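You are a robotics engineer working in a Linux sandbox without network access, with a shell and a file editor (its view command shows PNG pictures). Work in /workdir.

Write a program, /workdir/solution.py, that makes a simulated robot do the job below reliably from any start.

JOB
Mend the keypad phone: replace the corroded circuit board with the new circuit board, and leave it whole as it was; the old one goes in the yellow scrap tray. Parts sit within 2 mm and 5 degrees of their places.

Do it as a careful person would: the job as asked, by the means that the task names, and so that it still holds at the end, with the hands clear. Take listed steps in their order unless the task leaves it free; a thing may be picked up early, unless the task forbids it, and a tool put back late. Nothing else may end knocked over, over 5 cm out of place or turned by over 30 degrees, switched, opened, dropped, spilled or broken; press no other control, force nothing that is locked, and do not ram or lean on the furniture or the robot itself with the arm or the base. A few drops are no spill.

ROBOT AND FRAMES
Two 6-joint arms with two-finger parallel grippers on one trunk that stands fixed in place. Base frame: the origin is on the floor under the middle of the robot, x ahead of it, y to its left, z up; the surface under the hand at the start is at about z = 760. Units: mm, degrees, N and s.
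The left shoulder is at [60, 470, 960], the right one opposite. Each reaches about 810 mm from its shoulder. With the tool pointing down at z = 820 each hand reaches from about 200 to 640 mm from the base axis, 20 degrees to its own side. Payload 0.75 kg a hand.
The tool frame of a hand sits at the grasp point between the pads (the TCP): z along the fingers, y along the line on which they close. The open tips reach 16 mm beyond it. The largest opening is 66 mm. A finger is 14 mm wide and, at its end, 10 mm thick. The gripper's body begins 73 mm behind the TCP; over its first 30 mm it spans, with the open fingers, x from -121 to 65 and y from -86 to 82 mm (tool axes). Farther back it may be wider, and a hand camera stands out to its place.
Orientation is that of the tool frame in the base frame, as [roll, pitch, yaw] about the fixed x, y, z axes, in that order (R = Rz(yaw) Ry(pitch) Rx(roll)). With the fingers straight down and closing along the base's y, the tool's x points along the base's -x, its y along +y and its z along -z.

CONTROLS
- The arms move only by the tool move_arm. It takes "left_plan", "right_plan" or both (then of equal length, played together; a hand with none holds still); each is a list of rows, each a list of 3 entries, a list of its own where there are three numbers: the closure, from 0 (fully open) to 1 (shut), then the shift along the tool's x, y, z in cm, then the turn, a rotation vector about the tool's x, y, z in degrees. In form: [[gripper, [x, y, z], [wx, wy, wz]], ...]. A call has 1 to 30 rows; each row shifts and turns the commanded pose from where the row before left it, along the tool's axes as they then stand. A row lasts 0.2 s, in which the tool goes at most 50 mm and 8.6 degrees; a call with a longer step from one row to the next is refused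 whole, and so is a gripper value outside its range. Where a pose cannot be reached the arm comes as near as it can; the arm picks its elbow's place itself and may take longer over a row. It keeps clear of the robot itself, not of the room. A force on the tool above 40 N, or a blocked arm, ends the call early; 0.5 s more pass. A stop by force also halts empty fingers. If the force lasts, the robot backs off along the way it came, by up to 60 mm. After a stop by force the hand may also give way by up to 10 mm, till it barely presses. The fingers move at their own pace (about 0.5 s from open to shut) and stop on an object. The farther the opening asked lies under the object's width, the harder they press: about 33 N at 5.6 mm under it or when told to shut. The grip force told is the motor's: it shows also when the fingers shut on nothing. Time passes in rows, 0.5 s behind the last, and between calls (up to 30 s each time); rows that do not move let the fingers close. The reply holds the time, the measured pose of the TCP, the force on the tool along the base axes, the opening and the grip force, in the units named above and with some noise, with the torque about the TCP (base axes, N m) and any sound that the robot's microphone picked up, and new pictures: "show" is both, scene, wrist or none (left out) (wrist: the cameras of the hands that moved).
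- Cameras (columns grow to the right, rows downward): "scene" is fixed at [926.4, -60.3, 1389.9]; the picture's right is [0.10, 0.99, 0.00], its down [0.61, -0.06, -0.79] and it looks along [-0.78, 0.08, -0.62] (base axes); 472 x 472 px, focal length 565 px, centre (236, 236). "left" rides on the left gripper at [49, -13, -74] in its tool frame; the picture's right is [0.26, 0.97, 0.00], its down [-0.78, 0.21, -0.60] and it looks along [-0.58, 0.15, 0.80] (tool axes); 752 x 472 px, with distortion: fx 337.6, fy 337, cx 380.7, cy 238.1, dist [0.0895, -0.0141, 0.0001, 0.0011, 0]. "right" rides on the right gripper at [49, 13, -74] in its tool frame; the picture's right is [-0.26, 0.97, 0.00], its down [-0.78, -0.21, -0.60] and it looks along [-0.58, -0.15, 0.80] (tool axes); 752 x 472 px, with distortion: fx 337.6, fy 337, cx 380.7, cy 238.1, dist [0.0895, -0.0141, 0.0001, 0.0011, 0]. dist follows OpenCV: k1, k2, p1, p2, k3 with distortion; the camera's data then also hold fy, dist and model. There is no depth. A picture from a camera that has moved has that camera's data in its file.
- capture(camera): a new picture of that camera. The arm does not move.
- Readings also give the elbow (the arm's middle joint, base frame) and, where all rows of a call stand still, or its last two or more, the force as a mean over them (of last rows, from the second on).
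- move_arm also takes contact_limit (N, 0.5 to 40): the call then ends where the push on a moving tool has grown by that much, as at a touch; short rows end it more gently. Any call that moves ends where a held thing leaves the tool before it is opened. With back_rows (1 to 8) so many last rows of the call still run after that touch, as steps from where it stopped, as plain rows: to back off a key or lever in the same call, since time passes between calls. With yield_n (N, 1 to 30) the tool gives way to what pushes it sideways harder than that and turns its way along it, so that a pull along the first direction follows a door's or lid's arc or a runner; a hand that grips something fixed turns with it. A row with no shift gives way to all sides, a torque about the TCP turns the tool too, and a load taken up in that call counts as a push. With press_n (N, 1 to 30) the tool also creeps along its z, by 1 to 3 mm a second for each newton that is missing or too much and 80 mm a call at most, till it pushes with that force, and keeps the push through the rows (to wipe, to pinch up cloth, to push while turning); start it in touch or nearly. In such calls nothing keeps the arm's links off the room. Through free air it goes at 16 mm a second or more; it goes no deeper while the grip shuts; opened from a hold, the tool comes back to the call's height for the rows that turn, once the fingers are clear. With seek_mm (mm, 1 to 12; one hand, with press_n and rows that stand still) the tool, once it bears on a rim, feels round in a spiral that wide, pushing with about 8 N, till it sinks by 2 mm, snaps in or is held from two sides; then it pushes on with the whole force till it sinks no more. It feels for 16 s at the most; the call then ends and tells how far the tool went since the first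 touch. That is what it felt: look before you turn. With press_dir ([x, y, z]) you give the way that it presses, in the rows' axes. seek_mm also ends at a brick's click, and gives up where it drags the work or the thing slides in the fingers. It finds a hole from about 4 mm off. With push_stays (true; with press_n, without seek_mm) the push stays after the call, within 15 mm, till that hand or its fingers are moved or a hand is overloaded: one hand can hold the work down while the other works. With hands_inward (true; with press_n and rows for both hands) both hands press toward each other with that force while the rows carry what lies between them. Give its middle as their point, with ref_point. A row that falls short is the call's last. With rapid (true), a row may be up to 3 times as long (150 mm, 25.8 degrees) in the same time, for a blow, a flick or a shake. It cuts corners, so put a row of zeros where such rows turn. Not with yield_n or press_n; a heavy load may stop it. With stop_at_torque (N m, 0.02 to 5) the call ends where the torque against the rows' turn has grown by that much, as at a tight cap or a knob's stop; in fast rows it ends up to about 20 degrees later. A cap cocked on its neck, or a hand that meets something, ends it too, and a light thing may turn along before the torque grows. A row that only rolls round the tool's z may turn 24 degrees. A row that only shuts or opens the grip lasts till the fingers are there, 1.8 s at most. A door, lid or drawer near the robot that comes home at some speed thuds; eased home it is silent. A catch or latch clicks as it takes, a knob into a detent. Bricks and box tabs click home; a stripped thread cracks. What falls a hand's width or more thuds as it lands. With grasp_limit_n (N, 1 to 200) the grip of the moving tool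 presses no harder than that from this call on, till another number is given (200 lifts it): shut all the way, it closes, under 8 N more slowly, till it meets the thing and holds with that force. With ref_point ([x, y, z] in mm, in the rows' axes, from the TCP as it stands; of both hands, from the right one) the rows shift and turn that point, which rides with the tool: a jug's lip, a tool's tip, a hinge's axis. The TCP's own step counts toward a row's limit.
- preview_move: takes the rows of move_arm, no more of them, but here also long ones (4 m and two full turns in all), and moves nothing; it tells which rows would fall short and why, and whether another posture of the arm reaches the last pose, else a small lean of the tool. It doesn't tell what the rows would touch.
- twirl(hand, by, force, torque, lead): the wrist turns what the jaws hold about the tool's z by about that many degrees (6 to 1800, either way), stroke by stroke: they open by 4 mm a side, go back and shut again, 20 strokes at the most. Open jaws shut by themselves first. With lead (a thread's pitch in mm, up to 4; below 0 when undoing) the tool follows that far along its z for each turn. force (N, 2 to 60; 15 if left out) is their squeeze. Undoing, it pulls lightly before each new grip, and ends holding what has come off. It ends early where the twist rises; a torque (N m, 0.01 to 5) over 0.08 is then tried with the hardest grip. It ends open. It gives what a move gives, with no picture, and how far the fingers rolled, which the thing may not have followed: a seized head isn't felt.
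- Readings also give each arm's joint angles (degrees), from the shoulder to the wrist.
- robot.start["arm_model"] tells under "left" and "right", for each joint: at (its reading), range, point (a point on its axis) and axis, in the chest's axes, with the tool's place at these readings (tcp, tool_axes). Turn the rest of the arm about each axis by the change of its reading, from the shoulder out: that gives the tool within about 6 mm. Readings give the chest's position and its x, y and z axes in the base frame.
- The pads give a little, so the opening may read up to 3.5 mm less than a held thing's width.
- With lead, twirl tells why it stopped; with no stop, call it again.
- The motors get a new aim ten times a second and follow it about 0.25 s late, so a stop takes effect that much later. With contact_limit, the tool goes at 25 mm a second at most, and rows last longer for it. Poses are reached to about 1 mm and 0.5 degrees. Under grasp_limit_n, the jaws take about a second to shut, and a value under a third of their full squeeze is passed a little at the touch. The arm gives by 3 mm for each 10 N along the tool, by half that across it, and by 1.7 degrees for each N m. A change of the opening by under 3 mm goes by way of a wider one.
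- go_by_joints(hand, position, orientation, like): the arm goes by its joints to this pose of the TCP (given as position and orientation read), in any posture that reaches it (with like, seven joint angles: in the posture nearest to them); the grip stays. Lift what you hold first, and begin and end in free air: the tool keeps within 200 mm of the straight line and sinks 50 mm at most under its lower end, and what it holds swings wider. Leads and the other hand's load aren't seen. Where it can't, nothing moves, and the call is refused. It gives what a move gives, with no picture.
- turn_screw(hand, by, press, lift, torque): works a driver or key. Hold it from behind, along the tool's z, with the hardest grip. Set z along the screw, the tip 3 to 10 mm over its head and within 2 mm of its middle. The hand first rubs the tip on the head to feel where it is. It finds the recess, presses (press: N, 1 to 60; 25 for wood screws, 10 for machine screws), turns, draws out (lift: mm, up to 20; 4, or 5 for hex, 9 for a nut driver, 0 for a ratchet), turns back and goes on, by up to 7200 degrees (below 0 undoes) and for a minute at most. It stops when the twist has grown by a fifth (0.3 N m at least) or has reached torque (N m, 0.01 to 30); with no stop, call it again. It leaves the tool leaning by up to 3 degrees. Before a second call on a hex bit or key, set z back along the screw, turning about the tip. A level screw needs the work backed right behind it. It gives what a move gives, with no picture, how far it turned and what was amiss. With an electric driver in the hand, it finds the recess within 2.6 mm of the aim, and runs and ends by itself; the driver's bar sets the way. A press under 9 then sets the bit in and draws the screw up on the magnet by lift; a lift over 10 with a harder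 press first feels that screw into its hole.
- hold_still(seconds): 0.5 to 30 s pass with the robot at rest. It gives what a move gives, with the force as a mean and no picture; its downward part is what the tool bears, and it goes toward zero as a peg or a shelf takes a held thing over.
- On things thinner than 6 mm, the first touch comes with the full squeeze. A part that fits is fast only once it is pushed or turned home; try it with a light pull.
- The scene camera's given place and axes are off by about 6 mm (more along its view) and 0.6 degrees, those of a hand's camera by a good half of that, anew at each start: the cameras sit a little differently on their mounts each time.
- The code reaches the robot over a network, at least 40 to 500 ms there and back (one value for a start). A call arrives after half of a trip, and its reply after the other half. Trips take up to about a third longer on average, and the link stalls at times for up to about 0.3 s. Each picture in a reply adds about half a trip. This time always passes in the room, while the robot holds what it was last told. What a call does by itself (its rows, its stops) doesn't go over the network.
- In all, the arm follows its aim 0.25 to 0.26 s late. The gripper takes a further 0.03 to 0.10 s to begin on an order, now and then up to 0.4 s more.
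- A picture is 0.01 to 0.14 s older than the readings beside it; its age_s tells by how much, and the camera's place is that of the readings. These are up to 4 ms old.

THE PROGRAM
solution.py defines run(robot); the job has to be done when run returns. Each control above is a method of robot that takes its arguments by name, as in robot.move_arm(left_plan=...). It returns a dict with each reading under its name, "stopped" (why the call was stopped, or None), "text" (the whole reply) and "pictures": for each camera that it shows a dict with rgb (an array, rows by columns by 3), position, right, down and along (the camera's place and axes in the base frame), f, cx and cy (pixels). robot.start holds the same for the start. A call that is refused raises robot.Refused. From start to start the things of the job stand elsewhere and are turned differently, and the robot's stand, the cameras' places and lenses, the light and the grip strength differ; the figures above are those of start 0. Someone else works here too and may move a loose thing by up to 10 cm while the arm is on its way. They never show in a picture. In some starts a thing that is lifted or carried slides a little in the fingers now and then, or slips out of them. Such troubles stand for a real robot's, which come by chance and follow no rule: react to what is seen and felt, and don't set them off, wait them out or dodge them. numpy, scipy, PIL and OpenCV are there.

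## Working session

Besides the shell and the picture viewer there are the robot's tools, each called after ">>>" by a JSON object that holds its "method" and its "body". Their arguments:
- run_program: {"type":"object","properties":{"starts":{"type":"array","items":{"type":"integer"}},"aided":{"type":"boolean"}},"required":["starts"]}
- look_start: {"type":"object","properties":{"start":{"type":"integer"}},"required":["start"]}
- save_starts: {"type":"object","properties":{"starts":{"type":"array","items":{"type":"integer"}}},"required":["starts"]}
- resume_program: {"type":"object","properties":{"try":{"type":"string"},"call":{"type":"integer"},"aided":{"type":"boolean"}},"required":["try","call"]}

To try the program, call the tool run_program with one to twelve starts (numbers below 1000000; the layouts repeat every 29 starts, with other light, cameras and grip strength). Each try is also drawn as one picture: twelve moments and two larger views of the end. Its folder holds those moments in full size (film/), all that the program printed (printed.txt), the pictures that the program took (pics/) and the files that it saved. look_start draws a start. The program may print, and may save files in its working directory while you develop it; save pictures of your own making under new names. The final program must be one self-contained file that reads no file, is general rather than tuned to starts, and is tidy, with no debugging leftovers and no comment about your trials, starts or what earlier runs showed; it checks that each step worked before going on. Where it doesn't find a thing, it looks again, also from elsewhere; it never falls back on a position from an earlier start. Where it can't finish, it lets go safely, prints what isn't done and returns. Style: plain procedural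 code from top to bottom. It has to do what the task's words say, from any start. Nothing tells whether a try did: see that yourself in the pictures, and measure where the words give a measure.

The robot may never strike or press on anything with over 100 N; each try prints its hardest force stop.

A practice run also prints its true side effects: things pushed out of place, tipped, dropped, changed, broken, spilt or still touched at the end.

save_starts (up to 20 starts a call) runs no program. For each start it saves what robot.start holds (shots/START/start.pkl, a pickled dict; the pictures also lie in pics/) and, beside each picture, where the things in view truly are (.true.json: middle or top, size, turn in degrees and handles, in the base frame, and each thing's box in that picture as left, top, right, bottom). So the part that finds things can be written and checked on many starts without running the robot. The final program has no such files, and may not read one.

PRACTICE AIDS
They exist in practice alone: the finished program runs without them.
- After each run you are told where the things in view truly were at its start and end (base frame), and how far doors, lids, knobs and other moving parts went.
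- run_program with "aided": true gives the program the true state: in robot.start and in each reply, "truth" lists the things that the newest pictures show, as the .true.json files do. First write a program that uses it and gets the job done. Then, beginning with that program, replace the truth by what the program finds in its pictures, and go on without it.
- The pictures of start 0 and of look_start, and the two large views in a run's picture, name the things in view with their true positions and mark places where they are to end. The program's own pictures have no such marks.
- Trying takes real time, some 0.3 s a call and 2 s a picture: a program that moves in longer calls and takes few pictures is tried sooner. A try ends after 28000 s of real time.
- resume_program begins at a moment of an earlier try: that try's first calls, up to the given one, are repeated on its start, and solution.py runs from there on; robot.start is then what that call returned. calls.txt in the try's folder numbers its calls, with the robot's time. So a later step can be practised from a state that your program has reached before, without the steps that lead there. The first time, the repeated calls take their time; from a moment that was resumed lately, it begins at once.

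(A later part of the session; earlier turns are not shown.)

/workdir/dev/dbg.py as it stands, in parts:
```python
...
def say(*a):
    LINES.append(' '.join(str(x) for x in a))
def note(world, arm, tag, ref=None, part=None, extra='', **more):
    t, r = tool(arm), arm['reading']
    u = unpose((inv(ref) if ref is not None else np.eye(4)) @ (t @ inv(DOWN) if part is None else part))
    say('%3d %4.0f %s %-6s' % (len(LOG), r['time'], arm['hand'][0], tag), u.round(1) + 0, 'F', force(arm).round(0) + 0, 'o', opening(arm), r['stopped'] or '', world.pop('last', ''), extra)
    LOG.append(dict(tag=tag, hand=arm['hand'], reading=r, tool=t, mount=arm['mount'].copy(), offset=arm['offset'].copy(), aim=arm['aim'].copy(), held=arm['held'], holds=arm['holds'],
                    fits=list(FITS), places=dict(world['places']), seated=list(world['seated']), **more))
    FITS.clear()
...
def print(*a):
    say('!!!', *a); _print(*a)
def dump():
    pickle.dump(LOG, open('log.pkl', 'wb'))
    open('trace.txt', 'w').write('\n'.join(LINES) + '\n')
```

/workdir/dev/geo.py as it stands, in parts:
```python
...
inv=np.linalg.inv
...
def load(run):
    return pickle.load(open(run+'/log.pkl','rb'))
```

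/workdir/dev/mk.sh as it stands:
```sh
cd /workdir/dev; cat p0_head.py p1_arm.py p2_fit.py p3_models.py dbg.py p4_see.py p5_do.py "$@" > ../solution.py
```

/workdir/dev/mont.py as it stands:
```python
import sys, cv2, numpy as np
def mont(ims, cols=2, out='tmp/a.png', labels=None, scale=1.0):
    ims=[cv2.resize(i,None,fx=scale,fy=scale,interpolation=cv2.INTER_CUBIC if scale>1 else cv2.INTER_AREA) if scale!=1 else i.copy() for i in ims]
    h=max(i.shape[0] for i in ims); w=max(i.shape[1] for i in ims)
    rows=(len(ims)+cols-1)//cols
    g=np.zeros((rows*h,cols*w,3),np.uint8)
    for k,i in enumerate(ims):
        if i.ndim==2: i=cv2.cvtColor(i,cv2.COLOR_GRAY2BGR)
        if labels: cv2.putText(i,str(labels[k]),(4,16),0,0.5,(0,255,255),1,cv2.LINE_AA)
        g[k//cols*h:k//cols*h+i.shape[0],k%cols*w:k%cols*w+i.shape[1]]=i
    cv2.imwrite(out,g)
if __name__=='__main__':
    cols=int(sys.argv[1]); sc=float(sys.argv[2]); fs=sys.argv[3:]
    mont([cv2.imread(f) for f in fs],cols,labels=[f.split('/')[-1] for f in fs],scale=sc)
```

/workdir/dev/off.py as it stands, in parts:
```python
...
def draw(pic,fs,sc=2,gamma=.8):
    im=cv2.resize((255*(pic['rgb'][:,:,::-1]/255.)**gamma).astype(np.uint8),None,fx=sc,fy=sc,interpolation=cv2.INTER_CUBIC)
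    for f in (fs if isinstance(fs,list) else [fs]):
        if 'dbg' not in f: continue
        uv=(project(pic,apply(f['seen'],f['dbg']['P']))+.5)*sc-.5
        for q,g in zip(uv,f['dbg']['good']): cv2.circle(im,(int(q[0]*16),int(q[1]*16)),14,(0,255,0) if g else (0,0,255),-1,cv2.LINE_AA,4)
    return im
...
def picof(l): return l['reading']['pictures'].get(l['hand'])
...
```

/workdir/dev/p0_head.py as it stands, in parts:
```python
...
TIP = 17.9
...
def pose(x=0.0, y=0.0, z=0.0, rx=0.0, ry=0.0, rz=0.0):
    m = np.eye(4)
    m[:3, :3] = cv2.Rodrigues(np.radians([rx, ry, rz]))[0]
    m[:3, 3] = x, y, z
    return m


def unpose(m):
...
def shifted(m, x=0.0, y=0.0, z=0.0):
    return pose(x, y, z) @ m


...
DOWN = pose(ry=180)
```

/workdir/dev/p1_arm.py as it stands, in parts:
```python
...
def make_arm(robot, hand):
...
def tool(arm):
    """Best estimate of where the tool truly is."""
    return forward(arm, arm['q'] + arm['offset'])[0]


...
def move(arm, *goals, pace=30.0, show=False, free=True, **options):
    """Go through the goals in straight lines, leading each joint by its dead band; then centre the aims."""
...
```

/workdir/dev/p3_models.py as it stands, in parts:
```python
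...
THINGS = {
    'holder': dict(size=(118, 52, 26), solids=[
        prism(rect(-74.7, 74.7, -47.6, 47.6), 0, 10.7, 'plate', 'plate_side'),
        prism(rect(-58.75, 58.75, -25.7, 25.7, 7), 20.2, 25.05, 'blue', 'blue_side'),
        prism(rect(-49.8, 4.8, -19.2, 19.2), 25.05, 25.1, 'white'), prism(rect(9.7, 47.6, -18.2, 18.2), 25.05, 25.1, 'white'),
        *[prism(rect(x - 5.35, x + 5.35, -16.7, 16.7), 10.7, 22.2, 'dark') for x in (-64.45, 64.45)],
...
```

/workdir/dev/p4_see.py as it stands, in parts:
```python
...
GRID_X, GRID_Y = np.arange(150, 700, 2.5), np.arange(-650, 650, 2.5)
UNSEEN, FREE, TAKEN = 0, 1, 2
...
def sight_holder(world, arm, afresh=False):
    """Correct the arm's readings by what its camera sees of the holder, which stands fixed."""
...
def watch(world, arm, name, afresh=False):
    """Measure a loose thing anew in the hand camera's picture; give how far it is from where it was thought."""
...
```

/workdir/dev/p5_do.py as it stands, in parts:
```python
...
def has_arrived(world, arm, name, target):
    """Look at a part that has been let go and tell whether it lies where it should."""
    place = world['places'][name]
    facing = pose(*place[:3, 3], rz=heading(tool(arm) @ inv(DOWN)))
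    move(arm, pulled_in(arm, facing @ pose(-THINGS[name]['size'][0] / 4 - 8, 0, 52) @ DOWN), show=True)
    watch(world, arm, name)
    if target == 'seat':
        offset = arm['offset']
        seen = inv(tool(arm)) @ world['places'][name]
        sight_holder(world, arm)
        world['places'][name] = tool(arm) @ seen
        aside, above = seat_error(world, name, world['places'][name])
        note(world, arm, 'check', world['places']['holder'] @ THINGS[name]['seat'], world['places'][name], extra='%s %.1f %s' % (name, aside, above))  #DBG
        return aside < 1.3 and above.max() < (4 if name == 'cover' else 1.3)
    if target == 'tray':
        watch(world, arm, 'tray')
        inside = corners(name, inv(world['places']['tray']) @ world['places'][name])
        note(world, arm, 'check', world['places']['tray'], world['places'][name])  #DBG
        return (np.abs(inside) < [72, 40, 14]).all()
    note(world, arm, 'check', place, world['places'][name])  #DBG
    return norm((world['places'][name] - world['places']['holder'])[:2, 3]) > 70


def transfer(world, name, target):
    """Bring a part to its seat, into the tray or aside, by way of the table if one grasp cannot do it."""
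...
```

View /workdir/tmp/a.png

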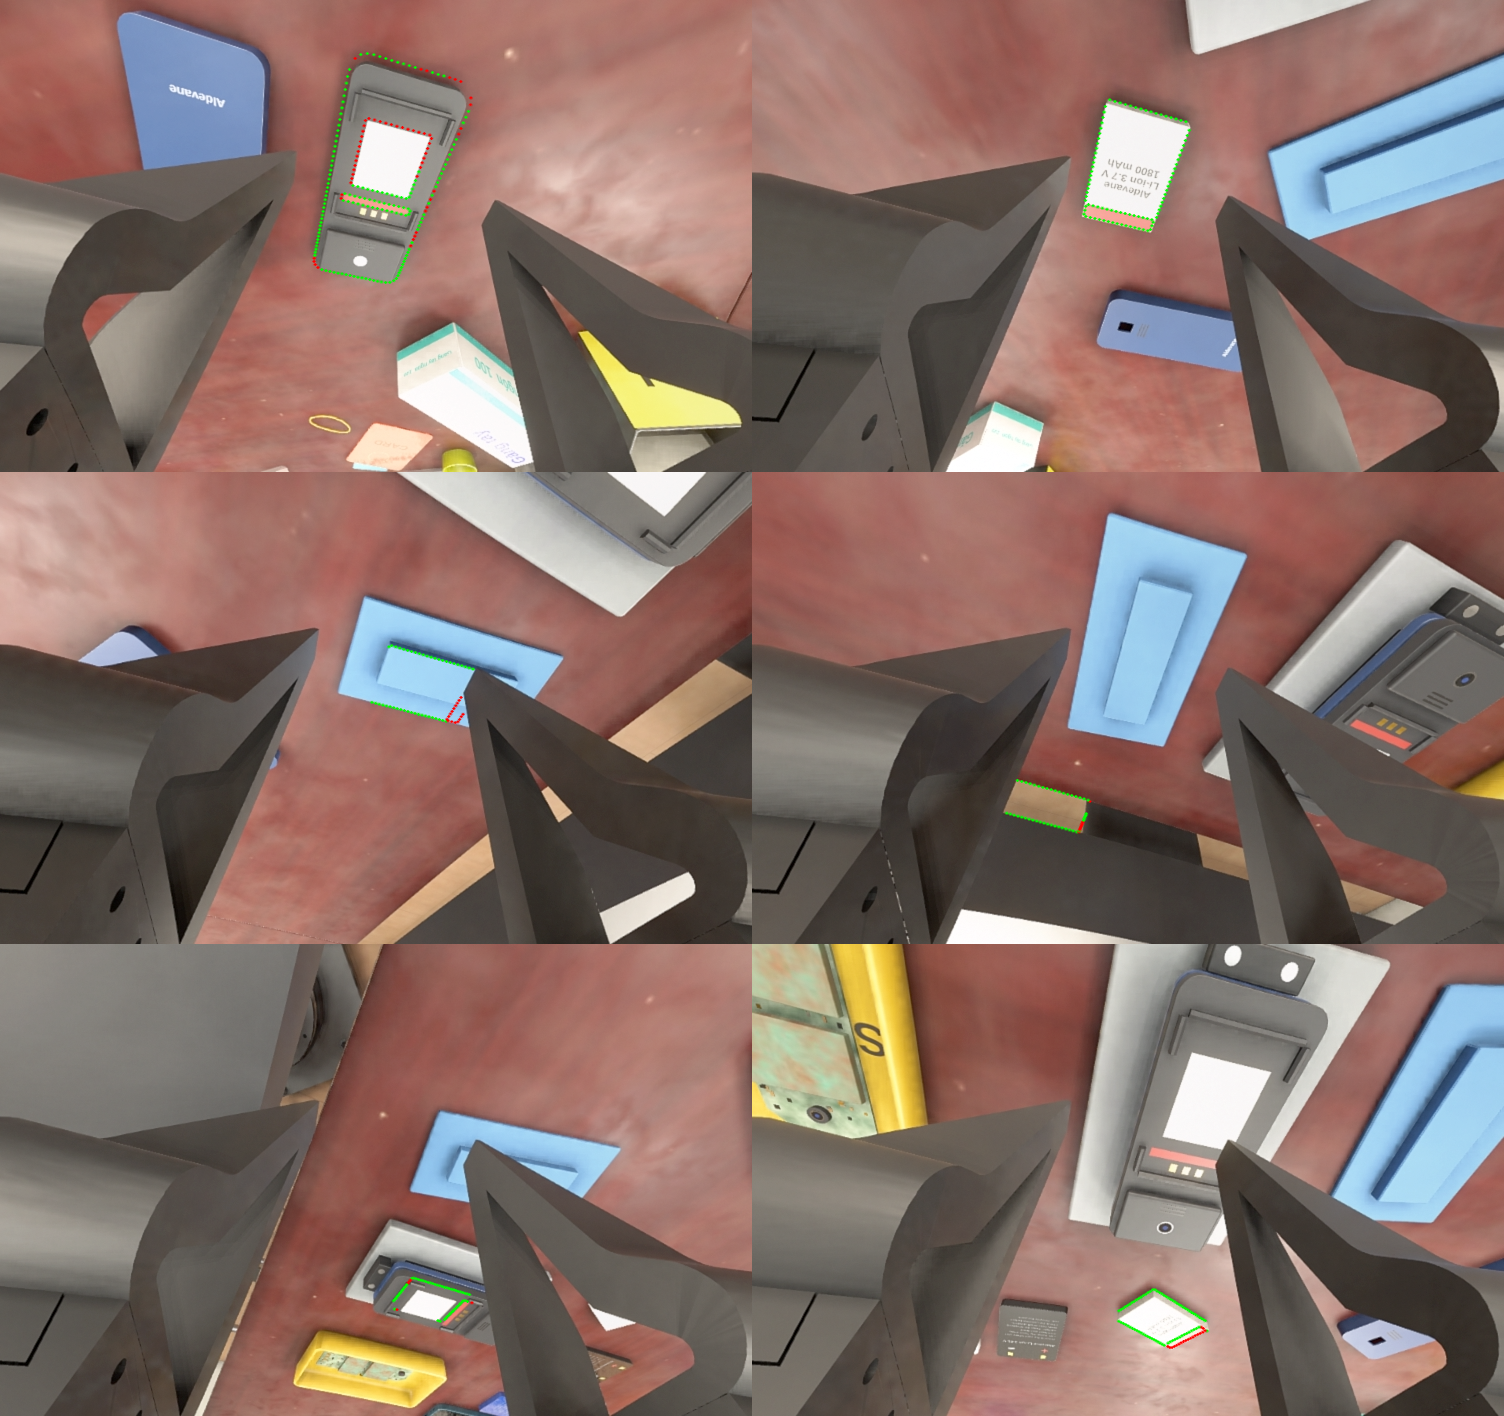

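```bash
cd /workdir; grep -l "resume\|015" dev/e*.py; cat dev/e8.py | head -60; grep -n "27[0-9]\.\|34[0-9]\." runs/024_start1/calls.txt; cat runs/024_start1/printed.txt | head -30
```

```text
def run(robot):
    arm = make_arm(robot, 'right')
    arm['mount'] = MOUNT['right'] @ pose(2.88, 0.17, -2.87, 0.06, 0.18, 0.11)
    arm['offset'] = np.array([-0.06, -0.07, 0.37, -0.04, -0.32, 1.89])
    arm['aim'] = arm['q'] + SAG
    arm['grip'] = 1.0
    holder = pose(350, -50, TABLE)
    name = 'old board'; seat = holder @ PARTS[name]['seat']
    arm['held'] = inv(pose(-20, 0, 17.6) @ DOWN)
    def step(tag, wide=False):
        s = see(arm, holder, HOLDER, name, wide); note(arm, tag, seat, tool(arm) @ arm['held'], s)
        return unpose(inv(seat) @ tool(arm) @ arm['held'])
    try:
        move(arm, shifted(seat, z=15) @ inv(arm['held']), show=True); step('first', True)
        for dx, dy, da in [(0, 0, 0), (1.2, 0, 0), (0, 1.2, 0), (-2, 0, 0), (0, -2, 0)]:
            print('--- trial', dx, dy, da)
            for k in range(4):
                move(arm, seat @ pose(dx, dy, 5, rz=da) @ inv(arm['held']), pace=8, show=True); e = step('hover')
                if np.abs(e[:2] - [dx, dy]).max() < .5: break
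            move(arm, seat @ pose(dx, dy, -2, rz=da) @ inv(arm['held']), pace=2, free=False, show=True); step('down')
            grip(arm, 1 - 48 / 66, 3, show=True); step('open')
            grip(arm, 1.0, 3, show=True); step('shut')
            move(arm, shifted(tool(arm), z=8), pace=4, show=True); step('up')
    finally:
        dump()
93:93 270.8 s move_arm
94:94 272.9 s move_arm
95:95 275.1 s move_arm
96:96 276.7 s move_arm
97:97 279.1 s move_arm
125:125 341.1 s move_arm
126:126 345.3 s move_arm
127:127 347.7 s move_arm
the battery has moved
the battery is out of reach
the battery is out of reach
the battery is out of reach
the battery is out of reach
the battery is out of reach
the battery is out of reach
the battery is out of reach
the battery is out of reach
the battery is out of reach
the battery could not be moved to its place
```

```bash
cd /workdir; cat > tmp/v1.py <<'E'
exec(open('/workdir/dev/off.py').read())
L=pickle.load(open('/workdir/runs/024_start1/log.pkl','rb'))
ims=[]
for k in (27,50,21,64):
    l=L[k]; fs=[f for n,f in l['fits']]
    ims.append(draw(picof(l),[],sc=2)[:,350:1150])
im=np.vstack([np.hstack(ims[i:i+2]) for i in (0,2)])
cv2.imwrite('/workdir/tmp/a.png',im)
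E
python tmp/v1.py
```

```text
(no output)
```

View /workdir/tmp/a.png

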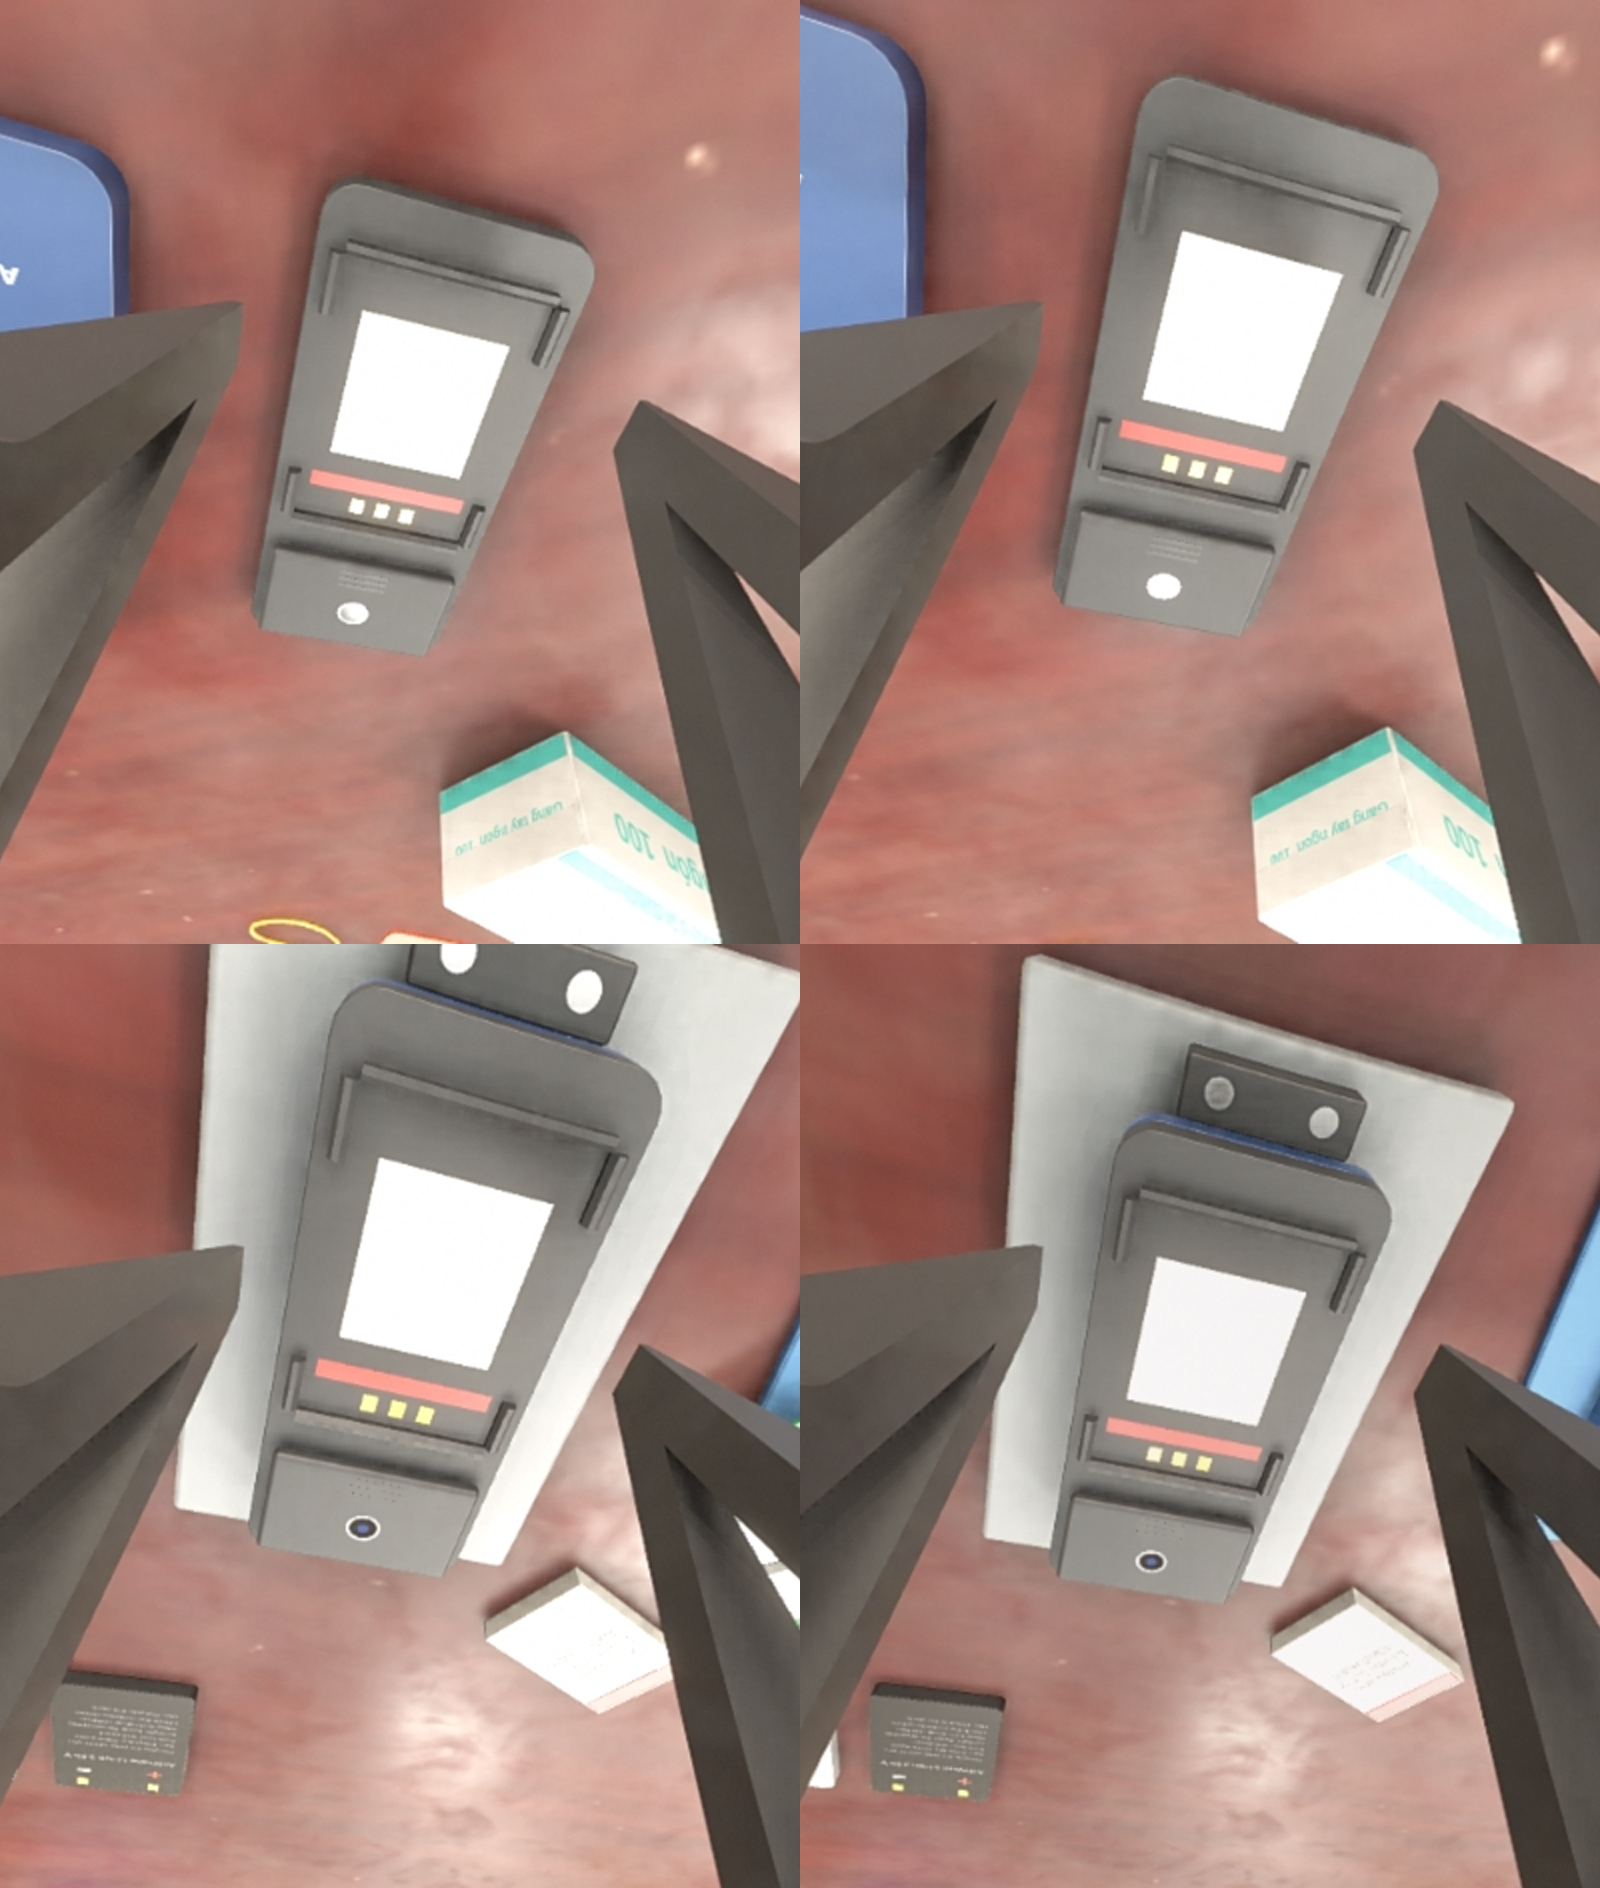

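```bash
cd /workdir; python - <<'E'
exec(open('/workdir/dev/off.py').read())
L=pickle.load(open('/workdir/runs/024_start1/log.pkl','rb'))
l=L[64]
pickle.dump({k:l[k] for k in ('mount','offset','aim','places','seated')},open('tmp/state.pkl','wb'))
print(l['places'].keys(), l['seated'])
E
cat > dev/e13.py <<'E'

def run(robot):
    S = pickle.load(open('/workdir/tmp/state.pkl', 'rb'))
    arms = {hand: make_arm(robot, hand) for hand in ('left', 'right')}
    arm = arms['left']
    arm.update(mount=S['mount'], offset=S['offset'], aim=S['aim'])
    world = dict(robot=robot, arms=arms, busy=arm, places=S['places'], lost={}, seated=S['seated'], ground=np.full((len(GRID_X), len(GRID_Y)), UNSEEN))
    try:
        home = world['places']['holder'] @ THINGS['frame']['seat']
        for x, limit in ((0, 5), (0, 10), (-30, 10)):
            top = home @ pose(x, 0, 8.2 + TIP) @ DOWN
            arm['grip'] = 0.6
            move(arm, shifted(top, z=10), show=True); sight_holder(world, arm); note(world, arm, 'over', top @ inv(DOWN))
            r = move(arm, shifted(top, z=-18), pace=2.5, free=False, contact_limit=limit); note(world, arm, 'press', top @ inv(DOWN))
            say(r['text'])
            arm['grip'] = 0.05
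            move(arm, shifted(top, z=30), pace=8)
            world['places']['frame'] = home
            has_arrived(world, arm, 'frame', 'seat')
    except Trouble as t:
        print(t)
    finally:
        dump()
E
sh dev/mk.sh e13.py
```

```text
dict_keys(['holder', 'tray', 'rest', 'cover', 'battery', 'old board', 'frame']) ['new board']
```

>>> {"method": "resume_program", "body": {"try": "runs/024_start1", "call": 96}}

```text
start 1: the program ran to its end; ended at 300 s after 12 calls; force stops 0; side effects: none; picture: runs/025_start1/film.png
truly, at the start (base frame, mm): new circuit board middle [396.0, 181.0, 769.0], turned -37.0 degrees; inner frame middle [350.0, 50.0, 792.0], turned -90.0 degrees; blue back cover middle [350.0, 50.0, 798.0], turned -90.0 degrees; yellow scrap tray top [350.0, -115.0, 764.0], turned -90.0 degrees; board rest middle [327.0, 171.0, 765.0], turned -79.0 degrees; keypad phone holder middle [350.0, 50.0, 774.0], turned -90.0 degrees; yellow scrap tray middle [350.0, -115.0, 771.0], turned -90.0 degrees; spare battery middle [565.0, -10.0, 763.0], turned -90.0 degrees; finger cot box middle [690.0, 394.0, 778.0], turned -61.0 degrees; charging plug middle [423.0, -280.0, 763.0], turned -90.0 degrees; rubber band middle [734.0, 245.0, 761.0]; spare battery middle [565.0, -75.0, 763.0], turned -90.0 degrees; charging cable middle [391.0, -363.0, 763.0]; spare battery middle [565.0, -140.0, 763.0], turned -90.0 degrees; phone with a flat battery middle [550.0, -210.0, 764.0], turned 90.0 degrees
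truly, at the end (base frame, mm): new circuit board middle [357.0, 50.0, 790.0], turned -89.0 degrees; keypad phone battery middle [462.0, 142.0, 764.0], turned -29.0 degrees; inner frame middle [358.0, 57.0, 796.0], turned -84.0 degrees; blue back cover middle [458.0, 276.0, 765.0], turned -119.0 degrees; corroded circuit board middle [348.0, -114.0, 767.0], turned -90.0 degrees; yellow scrap tray top [350.0, -115.0, 764.0], turned -90.0 degrees; keypad phone holder middle [350.0, 49.0, 774.0], turned -90.0 degrees; board rest middle [328.0, 170.0, 765.0], turned -79.0 degrees; yellow scrap tray middle [350.0, -115.0, 771.0], turned -90.0 degrees; spare battery middle [565.0, -10.0, 763.0], turned -90.0 degrees; charging cable middle [391.0, -363.0, 763.0]; spare battery middle [565.0, -75.0, 763.0], turned -90.0 degrees; charging plug middle [423.0, -280.0, 763.0], turned -90.0 degrees; phone with a flat battery middle [550.0, -210.0, 764.0], turned 90.0 degrees; bench charger middle [490.0, -510.0, 777.0], turned -90.0 degrees; warming plate key middle [610.0, -440.0, 788.0], slid to -0.0 (shut 0.0, open 2.0)
truly, parts that move: warming plate key slides from 0 (shut) to 2 (open) mm: -0 at the start, -0 to -0 on the way, -0 at the end
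```

```bash
cd /workdir; cat runs/025_start1/trace.txt | cut -c1-330; cat > tmp/v1.py <<'E'
exec(open('/workdir/dev/off.py').read())
L=pickle.load(open('/workdir/runs/025_start1/log.pkl','rb'))
ims=[draw(picof(l),[f for n,f in l['fits']],sc=1) for l in L if picof(l) is not None]
mont(ims,2)
E
python tmp/v1.py
```

```text
  0  273 l over   [-0.3 -1.9  8.2  0.1  0.2  0.5] F [ 3. -3.  0.] o 26.4   hol 0.86/1 
  1  276 l press  [ 1.2 -2.5  1.8 -0.3 -0.1  0.5] F [-1.  1.  2.] o 26.3 stopped in row 6 (left hand): the force on the tool changed by as much as was asked; the commanded pose now lies on the row's line, as far along as the tool got  
time: 275.6
left_position: [353.5, 52.5, 816.6]
left_orientation: [-177.9, -5.0, -176.4]
left_ft_force: [-0.7, 0.6, 1.6]
left_wrist_torque: [-0.09, -0.08, -0.05]
left_opening: 26.3
left_gripper_force: 0.1
left_joint angles: [52.8, 41.3, 0.0, 74.4, 6.0, 65.5, 53.9]
left_elbow: [209.5, 275.7, 1144.3]
right_position: [299.3, -326.0, 1029.9]
right_orientation: [178.4, 1.3, 178.6]
right_ft_force: [0.6, -0.5, 0.1]
right_wrist_torque: [-0.03, 0.0, -0.05]
right_opening: 48.1
right_gripper_force: 0.0
right_joint angles: [30.6, -15.9, 0.0, 112.8, 0.7, 81.2, 31.8]
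right_elbow: [39.4, -482.4, 1266.0]
left joints allow a turn about the tool's z of: [230.0, -120.0]
chest position: [-0.9, -1.0, 960.3]
chest axes: [[1.0, 0.0, 0.0], [0.0, 1.0, 0.0], [0.0, 0.0, 1.0]]
stopped in row 6 (left hand): the force on the tool changed by as much as was asked; the commanded pose now lies on the row's line, as far along as the tool got
  2  280 l check  [ 5.8 -3.2  2.   0.7 -0.4  0.4] F [ 2. -3.  0.] o 63.0   fra 0.86/2 hol 0.91/1 frame 6.0 [2.1 2.8 1.9 1.2]
  3  282 l over   [ 1.3  0.9 10.7  0.1 -0.1 -0.1] F [ 2. -3.  0.] o 26.0   hol 0.86/1 
  4  286 l press  [ 1.4 -0.8 -1.  -0.5 -0.5 -0.2] F [0. 0. 7.] o 26.3 stopped in row 10 (left hand): the force on the tool changed by as much as was asked; the commanded pose now lies on the row's line, as far along as the tool got  
time: 285.5
left_position: [354.2, 54.5, 814.9]
left_orientation: [-177.5, -4.5, -176.8]
left_ft_force: [0.4, 0.2, 6.9]
left_wrist_torque: [0.12, -0.04, 0.06]
left_opening: 26.3
left_gripper_force: 1.3
left_joint angles: [52.7, 41.0, 0.0, 75.5, 5.8, 64.1, 53.3]
left_elbow: [207.0, 279.1, 1144.8]
right_position: [299.3, -326.0, 1030.0]
right_orientation: [178.4, 1.3, 178.6]
right_ft_force: [0.6, 0.2, 0.8]
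right_wrist_torque: [0.0, 0.01, -0.02]
right_opening: 48.1
right_gripper_force: 0.1
right_joint angles: [30.6, -15.9, 0.0, 112.8, 0.7, 81.2, 31.8]
right_elbow: [39.4, -482.4, 1266.0]
left joints allow a turn about the tool's z of: [220.0, -120.0]
chest position: [-1.0, -1.0, 960.3]
chest axes: [[1.0, 0.0, 0.0001], [0.0, 1.0, 0.0], [-0.0001, 0.0, 1.0]]
stopped in row 10 (left hand): the force on the tool changed by as much as was asked; the commanded pose now lies on the row's line, as far along as the tool got
  5  290 l check  [ 6.4 -1.6  1.6 -0.2  1.5  2.1] F [ 1. -1. -1.] o 62.4   fra 0.83/2 hol 0.89/1 frame 7.4 [ 0.2 -0.   3.   3.2]
  6  292 l over   [ 0.4  0.7 10.3 -0.1  0.   0. ] F [ 2. -2.  0.] o 26.4   hol 0.83/1 
  7  295 l press  [ 0.7 -1.5  0.8 -0.6 -0.3 -0.1] F [ 2. -2.  9.] o 26.5 stopped in row 8 (left hand): the force on the tool changed by as much as was asked; the commanded pose now lies on the row's line, as far along as the tool got  
time: 295.2
left_position: [323.0, 52.6, 816.3]
left_orientation: [-177.9, -4.6, -176.7]
left_ft_force: [1.7, -1.9, 8.6]
left_wrist_torque: [0.17, 0.04, -0.01]
left_opening: 26.5
left_gripper_force: 0.6
left_joint angles: [55.7, 38.0, 0.0, 80.7, 5.8, 62.0, 56.3]
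left_elbow: [190.6, 276.5, 1159.6]
right_position: [299.3, -326.0, 1030.0]
right_orientation: [178.4, 1.3, 178.6]
right_ft_force: [0.3, -0.1, 0.4]
right_wrist_torque: [-0.03, 0.01, 0.0]
right_opening: 48.1
right_gripper_force: 0.2
right_joint angles: [30.6, -15.9, 0.0, 112.8, 0.7, 81.2, 31.8]
right_elbow: [38.7, -483.4, 1265.8]
left joints allow a turn about the tool's z of: [230.0, -120.0]
chest position: [-1.0, -1.0, 960.3]
chest axes: [[1.0, 0.0, 0.0001], [0.0, 1.0, 0.0], [-0.0001, 0.0, 1.0]]
stopped in row 8 (left hand): the force on the tool changed by as much as was asked; the commanded pose now lies on the row's line, as far along as the tool got
  8  299 l check  [ 7.2  6.5  3.4 -9.5  2.   5.5] F [0. 0. 0.] o 62.5   fra 0.76/2 hol 0.83/1 frame 12.4 [ 5.1 -3.3  1.7 10.2]
```

View /workdir/tmp/a.png

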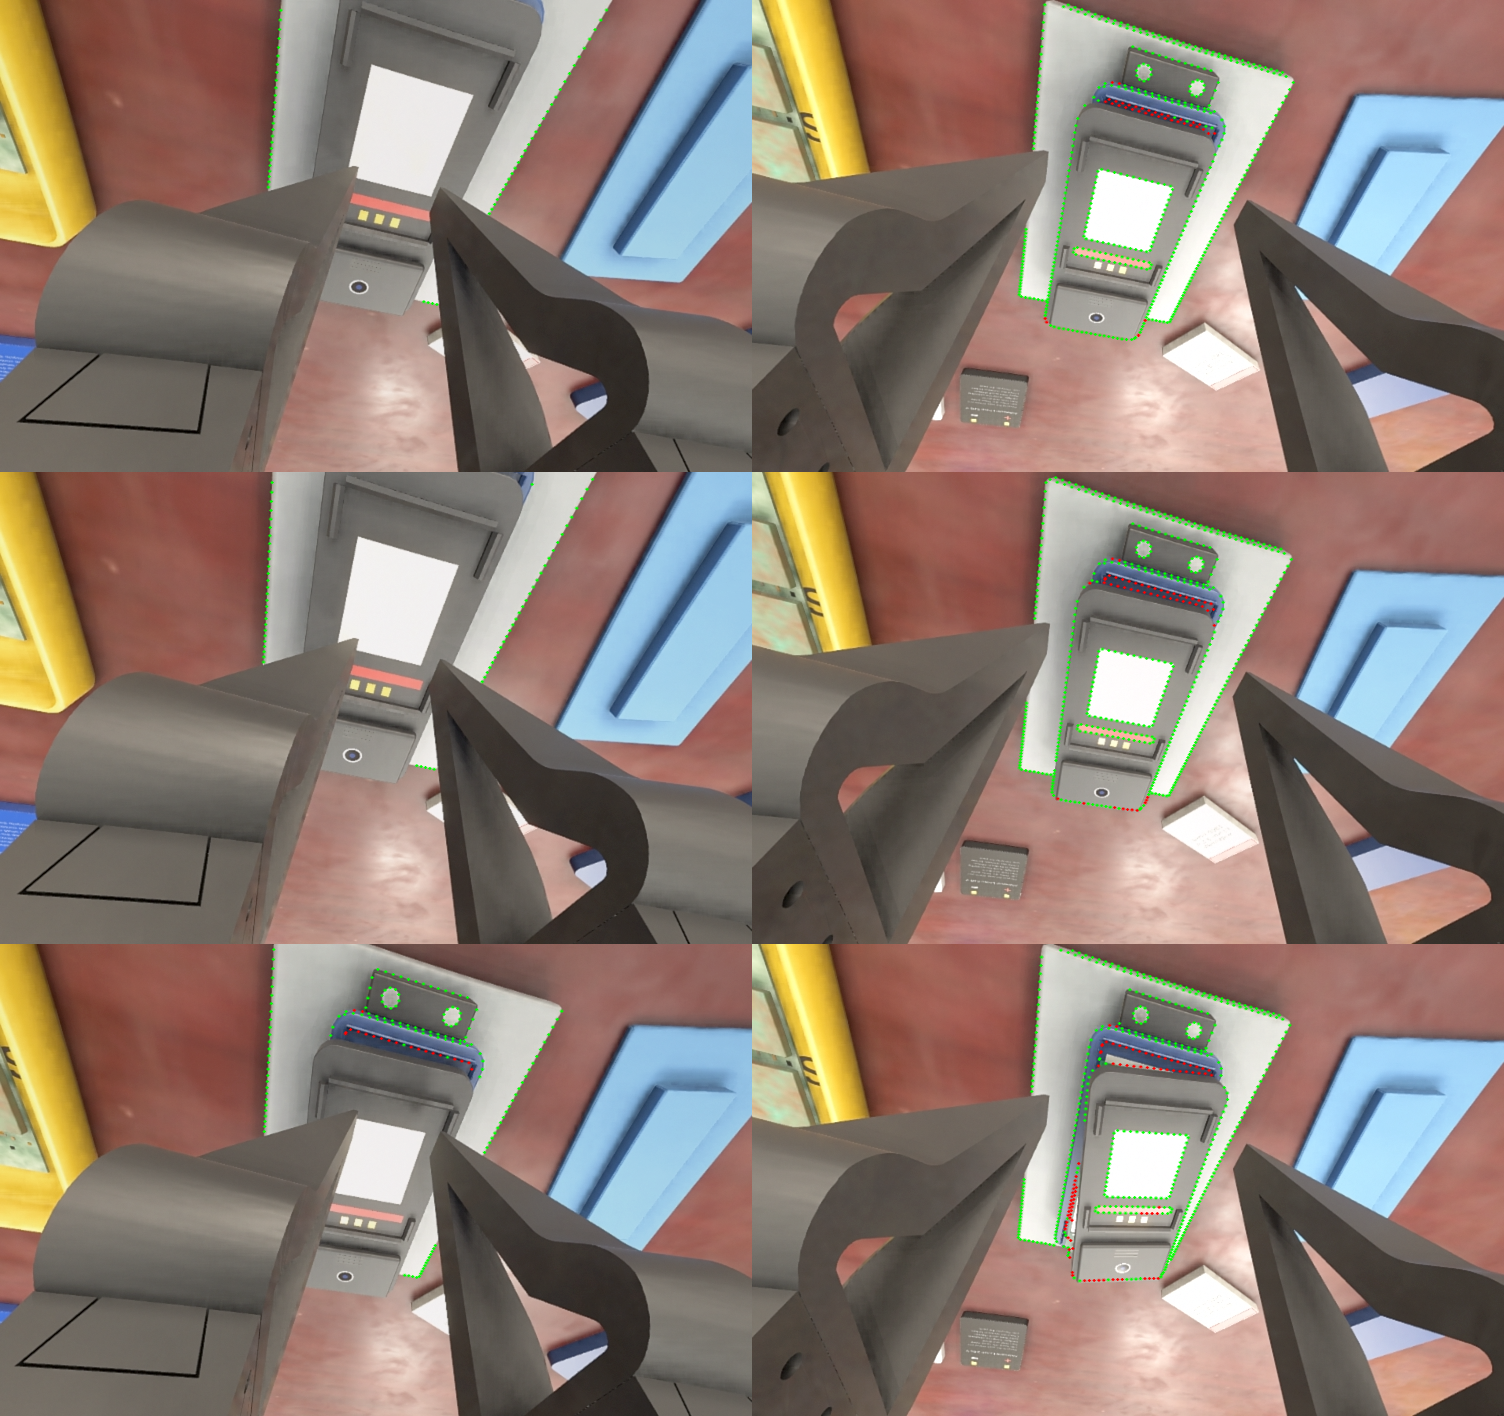

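```bash
cd /workdir; cat > dev/e13.py <<'E'

def run(robot):
    S = pickle.load(open('/workdir/tmp/state.pkl', 'rb'))
    arms = {hand: make_arm(robot, hand) for hand in ('left', 'right')}
    arm = arms['left']
    arm.update(mount=S['mount'], offset=S['offset'], aim=S['aim'])
    world = dict(robot=robot, arms=arms, busy=arm, places=S['places'], lost={}, seated=S['seated'], ground=np.full((len(GRID_X), len(GRID_Y)), UNSEEN))
    try:
        home = world['places']['holder'] @ THINGS['frame']['seat']
        for x, limit in ((-5, 5), (-5, 10), (-5, 16)):
            top = home @ pose(x, 0, 8.2 + TIP) @ DOWN
            arm['grip'] = 0.6
            move(arm, shifted(top, z=10), show=True); watch(world, arm, 'frame'); note(world, arm, 'over', top @ inv(DOWN), extra=unpose(inv(home) @ world['places']['frame']))
            r = move(arm, shifted(top, z=-18), pace=2.5, free=False, contact_limit=limit, show=True); watch(world, arm, 'frame')
            note(world, arm, 'press', top @ inv(DOWN), extra=unpose(inv(home) @ world['places']['frame']))
            move(arm, shifted(tool(arm), z=15), pace=4, show=True); watch(world, arm, 'frame'); note(world, arm, 'up', top @ inv(DOWN), extra=unpose(inv(home) @ world['places']['frame']))
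            arm['grip'] = 0.05
            has_arrived(world, arm, 'frame', 'seat')
    except Trouble as t:
        print(t)
    finally:
        dump()
E
sed -i "s/r\['stopped'\] or ''/(r['stopped'] or '')[:18]/" dev/dbg.py
sh dev/mk.sh e13.py
```

```text
(no output)
```

>>> {"method": "resume_program", "body": {"try": "runs/024_start1", "call": 96}}

```text
start 1: the program ran to its end; ended at 302 s after 12 calls; force stops 0; side effects: none; picture: runs/026_start1/film.png
truly, at the start (base frame, mm): new circuit board middle [396.0, 181.0, 769.0], turned -37.0 degrees; inner frame middle [350.0, 50.0, 792.0], turned -90.0 degrees; blue back cover middle [350.0, 50.0, 798.0], turned -90.0 degrees; yellow scrap tray top [350.0, -115.0, 764.0], turned -90.0 degrees; board rest middle [327.0, 171.0, 765.0], turned -79.0 degrees; keypad phone holder middle [350.0, 50.0, 774.0], turned -90.0 degrees; yellow scrap tray middle [350.0, -115.0, 771.0], turned -90.0 degrees; spare battery middle [565.0, -10.0, 763.0], turned -90.0 degrees; finger cot box middle [690.0, 394.0, 778.0], turned -61.0 degrees; charging plug middle [423.0, -280.0, 763.0], turned -90.0 degrees; rubber band middle [734.0, 245.0, 761.0]; spare battery middle [565.0, -75.0, 763.0], turned -90.0 degrees; charging cable middle [391.0, -363.0, 763.0]; spare battery middle [565.0, -140.0, 763.0], turned -90.0 degrees; phone with a flat battery middle [550.0, -210.0, 764.0], turned 90.0 degrees
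truly, at the end (base frame, mm): keypad phone battery middle [462.0, 142.0, 764.0], turned -29.0 degrees; inner frame middle [356.0, 44.0, 794.0], turned -90.0 degrees; blue back cover middle [458.0, 276.0, 765.0], turned -119.0 degrees; corroded circuit board middle [348.0, -114.0, 767.0], turned -90.0 degrees; yellow scrap tray top [350.0, -115.0, 764.0], turned -90.0 degrees; keypad phone holder middle [350.0, 49.0, 774.0], turned -90.0 degrees; board rest middle [328.0, 170.0, 765.0], turned -79.0 degrees; yellow scrap tray middle [350.0, -115.0, 771.0], turned -90.0 degrees; spare battery middle [565.0, -10.0, 763.0], turned -90.0 degrees; spare battery middle [565.0, -75.0, 763.0], turned -90.0 degrees; charging cable middle [391.0, -363.0, 763.0]; charging plug middle [423.0, -280.0, 763.0], turned -90.0 degrees; phone with a flat battery middle [550.0, -210.0, 764.0], turned 90.0 degrees; bench charger middle [490.0, -510.0, 777.0], turned -90.0 degrees; warming plate key middle [610.0, -440.0, 788.0], slid to -0.0 (shut 0.0, open 2.0); screen warming plate middle [680.0, -370.0, 797.0], turned -90.0 degrees
truly, parts that move: warming plate key slides from 0 (shut) to 2 (open) mm: -0 at the start, -0 to -0 on the way, -0 at the end
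```

```bash
cd /workdir; cat runs/026_start1/trace.txt | cut -c1-330
```

```text
  0  273 l over   [-0.4 -2.1  7.2 -0.1  0.3  0.6] F [ 3. -3.  0.] o 26.4   fra 0.92/2 [ 3.  -3.6  0.7 -0.1  0.1  0.4]
  1  276 l press  [ 0.1 -2.8 -1.8 -0.3  0.2  0.5] F [-1.  1.  4.] o 26.2 stopped in row 7 (  fra 0.85/1 [ 3.1 -3.7  0.7 -0.2 -0.4  0.3]
  2  278 l up     [-0.4 -1.   9.   0.2  0.3  0.6] F [-1.  2. -1.] o 26.1   fra 0.92/1 [ 3.1 -3.5  1.5 -0.1  0.1  0.4]
  3  280 l check  [ 3.2 -2.8  1.8  0.3 -0.3  0.2] F [ 3. -4.  0.] o 63.1   fra 0.85/1 hol 0.92/1 frame 3.3 [2.  2.3 1.7 1.4]
  4  283 l over   [ 1.  -0.8 11.   0.  -0.1 -0.1] F [ 2. -2. -1.] o 26.3   fra 0.91/1 [ 2.6 -4.   1.9  0.3  0.1  0.2]
  5  286 l press  [ 1.2 -1.1 -0.2 -0.6 -0.1  0. ] F [-1.  1.  5.] o 26.5 stopped in row 9 (  fra 0.92/1 [ 3.2 -3.9  2.2 -0.  -0.4  0.2]
  6  289 l up     [-0.1  0.8  9.6  0.   0.3  0.1] F [ 1. -1.  0.] o 26.2   fra 0.92/1 [ 2.9 -3.   1.3 -0.   0.   0.1]
  7  291 l check  [ 3.1 -2.5  1.9  0.4 -0.3  0.1] F [ 0.  0. -1.] o 63.2   fra 0.86/1 hol 0.95/1 frame 3.1 [2.  2.4 1.7 1.3]
  8  293 l over   [ 0.5  0.7 10.5  0.   0.   0.1] F [0. 0. 0.] o 26.1   fra 0.90/1 [ 3.4 -2.7  1.3  0.3  0.1  0.2]
  9  297 l press  [ 3.  -3.5 -1.  -1.  -0.6  0.1] F [0. 1. 7.] o 26.8 stopped in row 12   fra 0.85/2 [ 6.1 -6.4  1.1 -1.1  0.6  0.5]
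 10  299 l up     [ 1.3 -1.4  8.4 -0.2 -0.2  0.1] F [-3.  2. -1.] o 25.9   fra 0.88/1 [ 5.  -6.   1.4 -0.6  0.1 -0.1]
 11  302 l check  [ 4.2 -5.2  2.5 -0.2 -0.5  0. ] F [ 2. -1. -1.] o 63.2   fra 0.84/1 hol 0.94/1 frame 5.3 [3.1 2.9 1.9 2.1]
```

```bash
cd /workdir; sed -i "s/above.max() < (4 if name == 'cover' else 1.3)/above.max() < (4 if name == 'cover' else 2.0 if name == 'frame' else 1.3)/" dev/p5_do.py
cat > dev/e13.py <<'E'

def press(world, arm, name, tries):
    home = world['places']['holder'] @ THINGS[name]['seat']
    world['seated'].remove(name); world['places'][name] = home
    for x, limit in tries:
        top = home @ pose(x, 0, 8.2 + TIP) @ DOWN
        arm['grip'] = 0.6
        move(arm, shifted(top, z=10), show=True); watch(world, arm, name); note(world, arm, 'over', top @ inv(DOWN), extra=unpose(inv(home) @ world['places'][name]))
        r = move(arm, shifted(top, z=-22), pace=2.5, free=False, contact_limit=limit, show=True); watch(world, arm, name)
        note(world, arm, 'press', top @ inv(DOWN), extra=unpose(inv(home) @ world['places'][name]))
        move(arm, shifted(tool(arm), z=15), pace=4, show=True)
        arm['grip'] = 0.05
        has_arrived(world, arm, name, 'seat')
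    del world['places'][name]; world['seated'].append(name)

def run(robot):
    S = pickle.load(open('/workdir/tmp/state.pkl', 'rb'))
    arms = {hand: make_arm(robot, hand) for hand in ('left', 'right')}
    arm = arms['left']
    arm.update(mount=S['mount'], offset=S['offset'], aim=S['aim'])
    world = dict(robot=robot, arms=arms, busy=arm, places=S['places'], lost={}, seated=S['seated'], ground=np.full((len(GRID_X), len(GRID_Y)), UNSEEN))
    try:
        transfer(world, 'frame', 'seat')
        press(world, arm, 'frame', ((-5, 5), (-5, 10), (-5, 16)))
        transfer(world, 'battery', 'seat')
        transfer(world, 'cover', 'seat')
        press(world, arm, 'cover', ((0, 5), (0, 10), (0, 16)))
    except Trouble as t:
        print(t)
    finally:
        dump()
E
sh dev/mk.sh e13.py
```

```text
(no output)
```

>>> {"method": "resume_program", "body": {"try": "runs/024_start1", "call": 96}}

```text
start 1: the program ran to its end; ended at 476 s after 84 calls; force stops 0; side effects: none; picture: runs/027_start1/film.png
truly, at the start (base frame, mm): new circuit board middle [396.0, 181.0, 769.0], turned -37.0 degrees; inner frame middle [350.0, 50.0, 792.0], turned -90.0 degrees; blue back cover middle [350.0, 50.0, 798.0], turned -90.0 degrees; yellow scrap tray top [350.0, -115.0, 764.0], turned -90.0 degrees; board rest middle [327.0, 171.0, 765.0], turned -79.0 degrees; keypad phone holder middle [350.0, 50.0, 774.0], turned -90.0 degrees; yellow scrap tray middle [350.0, -115.0, 771.0], turned -90.0 degrees; spare battery middle [565.0, -10.0, 763.0], turned -90.0 degrees; finger cot box middle [690.0, 394.0, 778.0], turned -61.0 degrees; charging plug middle [423.0, -280.0, 763.0], turned -90.0 degrees; rubber band middle [734.0, 245.0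, 761.0]; spare battery middle [565.0, -75.0, 763.0], turned -90.0 degrees; charging cable middle [391.0, -363.0, 763.0]; spare battery middle [565.0, -140.0, 763.0], turned -90.0 degrees; phone with a flat battery middle [550.0, -210.0, 764.0], turned 90.0 degrees
truly, at the end (base frame, mm): inner frame middle [350.0, 49.0, 792.0], turned -89.0 degrees; blue back cover middle [350.0, 49.0, 798.0], turned -90.0 degrees; corroded circuit board middle [348.0, -114.0, 767.0], turned -90.0 degrees; yellow scrap tray top [350.0, -115.0, 764.0], turned -90.0 degrees; keypad phone holder middle [350.0, 49.0, 774.0], turned -90.0 degrees; board rest middle [328.0, 170.0, 765.0], turned -79.0 degrees; yellow scrap tray middle [350.0, -115.0, 771.0], turned -90.0 degrees; spare battery middle [565.0, -10.0, 763.0], turned -90.0 degrees; charging cable middle [391.0, -363.0, 763.0]; spare battery middle [565.0, -75.0, 763.0], turned -90.0 degrees; charging plug middle [423.0, -280.0, 763.0], turned -90.0 degrees; phone with a flat battery middle [550.0, -210.0, 764.0], turned 90.0 degrees; bench charger middle [490.0, -510.0, 777.0], turned -90.0 degrees; warming plate key middle [610.0, -440.0, 788.0], slid to -0.0 (shut 0.0, open 2.0); screen warming plate middle [680.0, -370.0, 797.0], turned -90.0 degrees
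truly, parts that move: warming plate key slides from 0 (shut) to 2 (open) mm: -0 at the start, -0 to -0 on the way, -0 at the end
```

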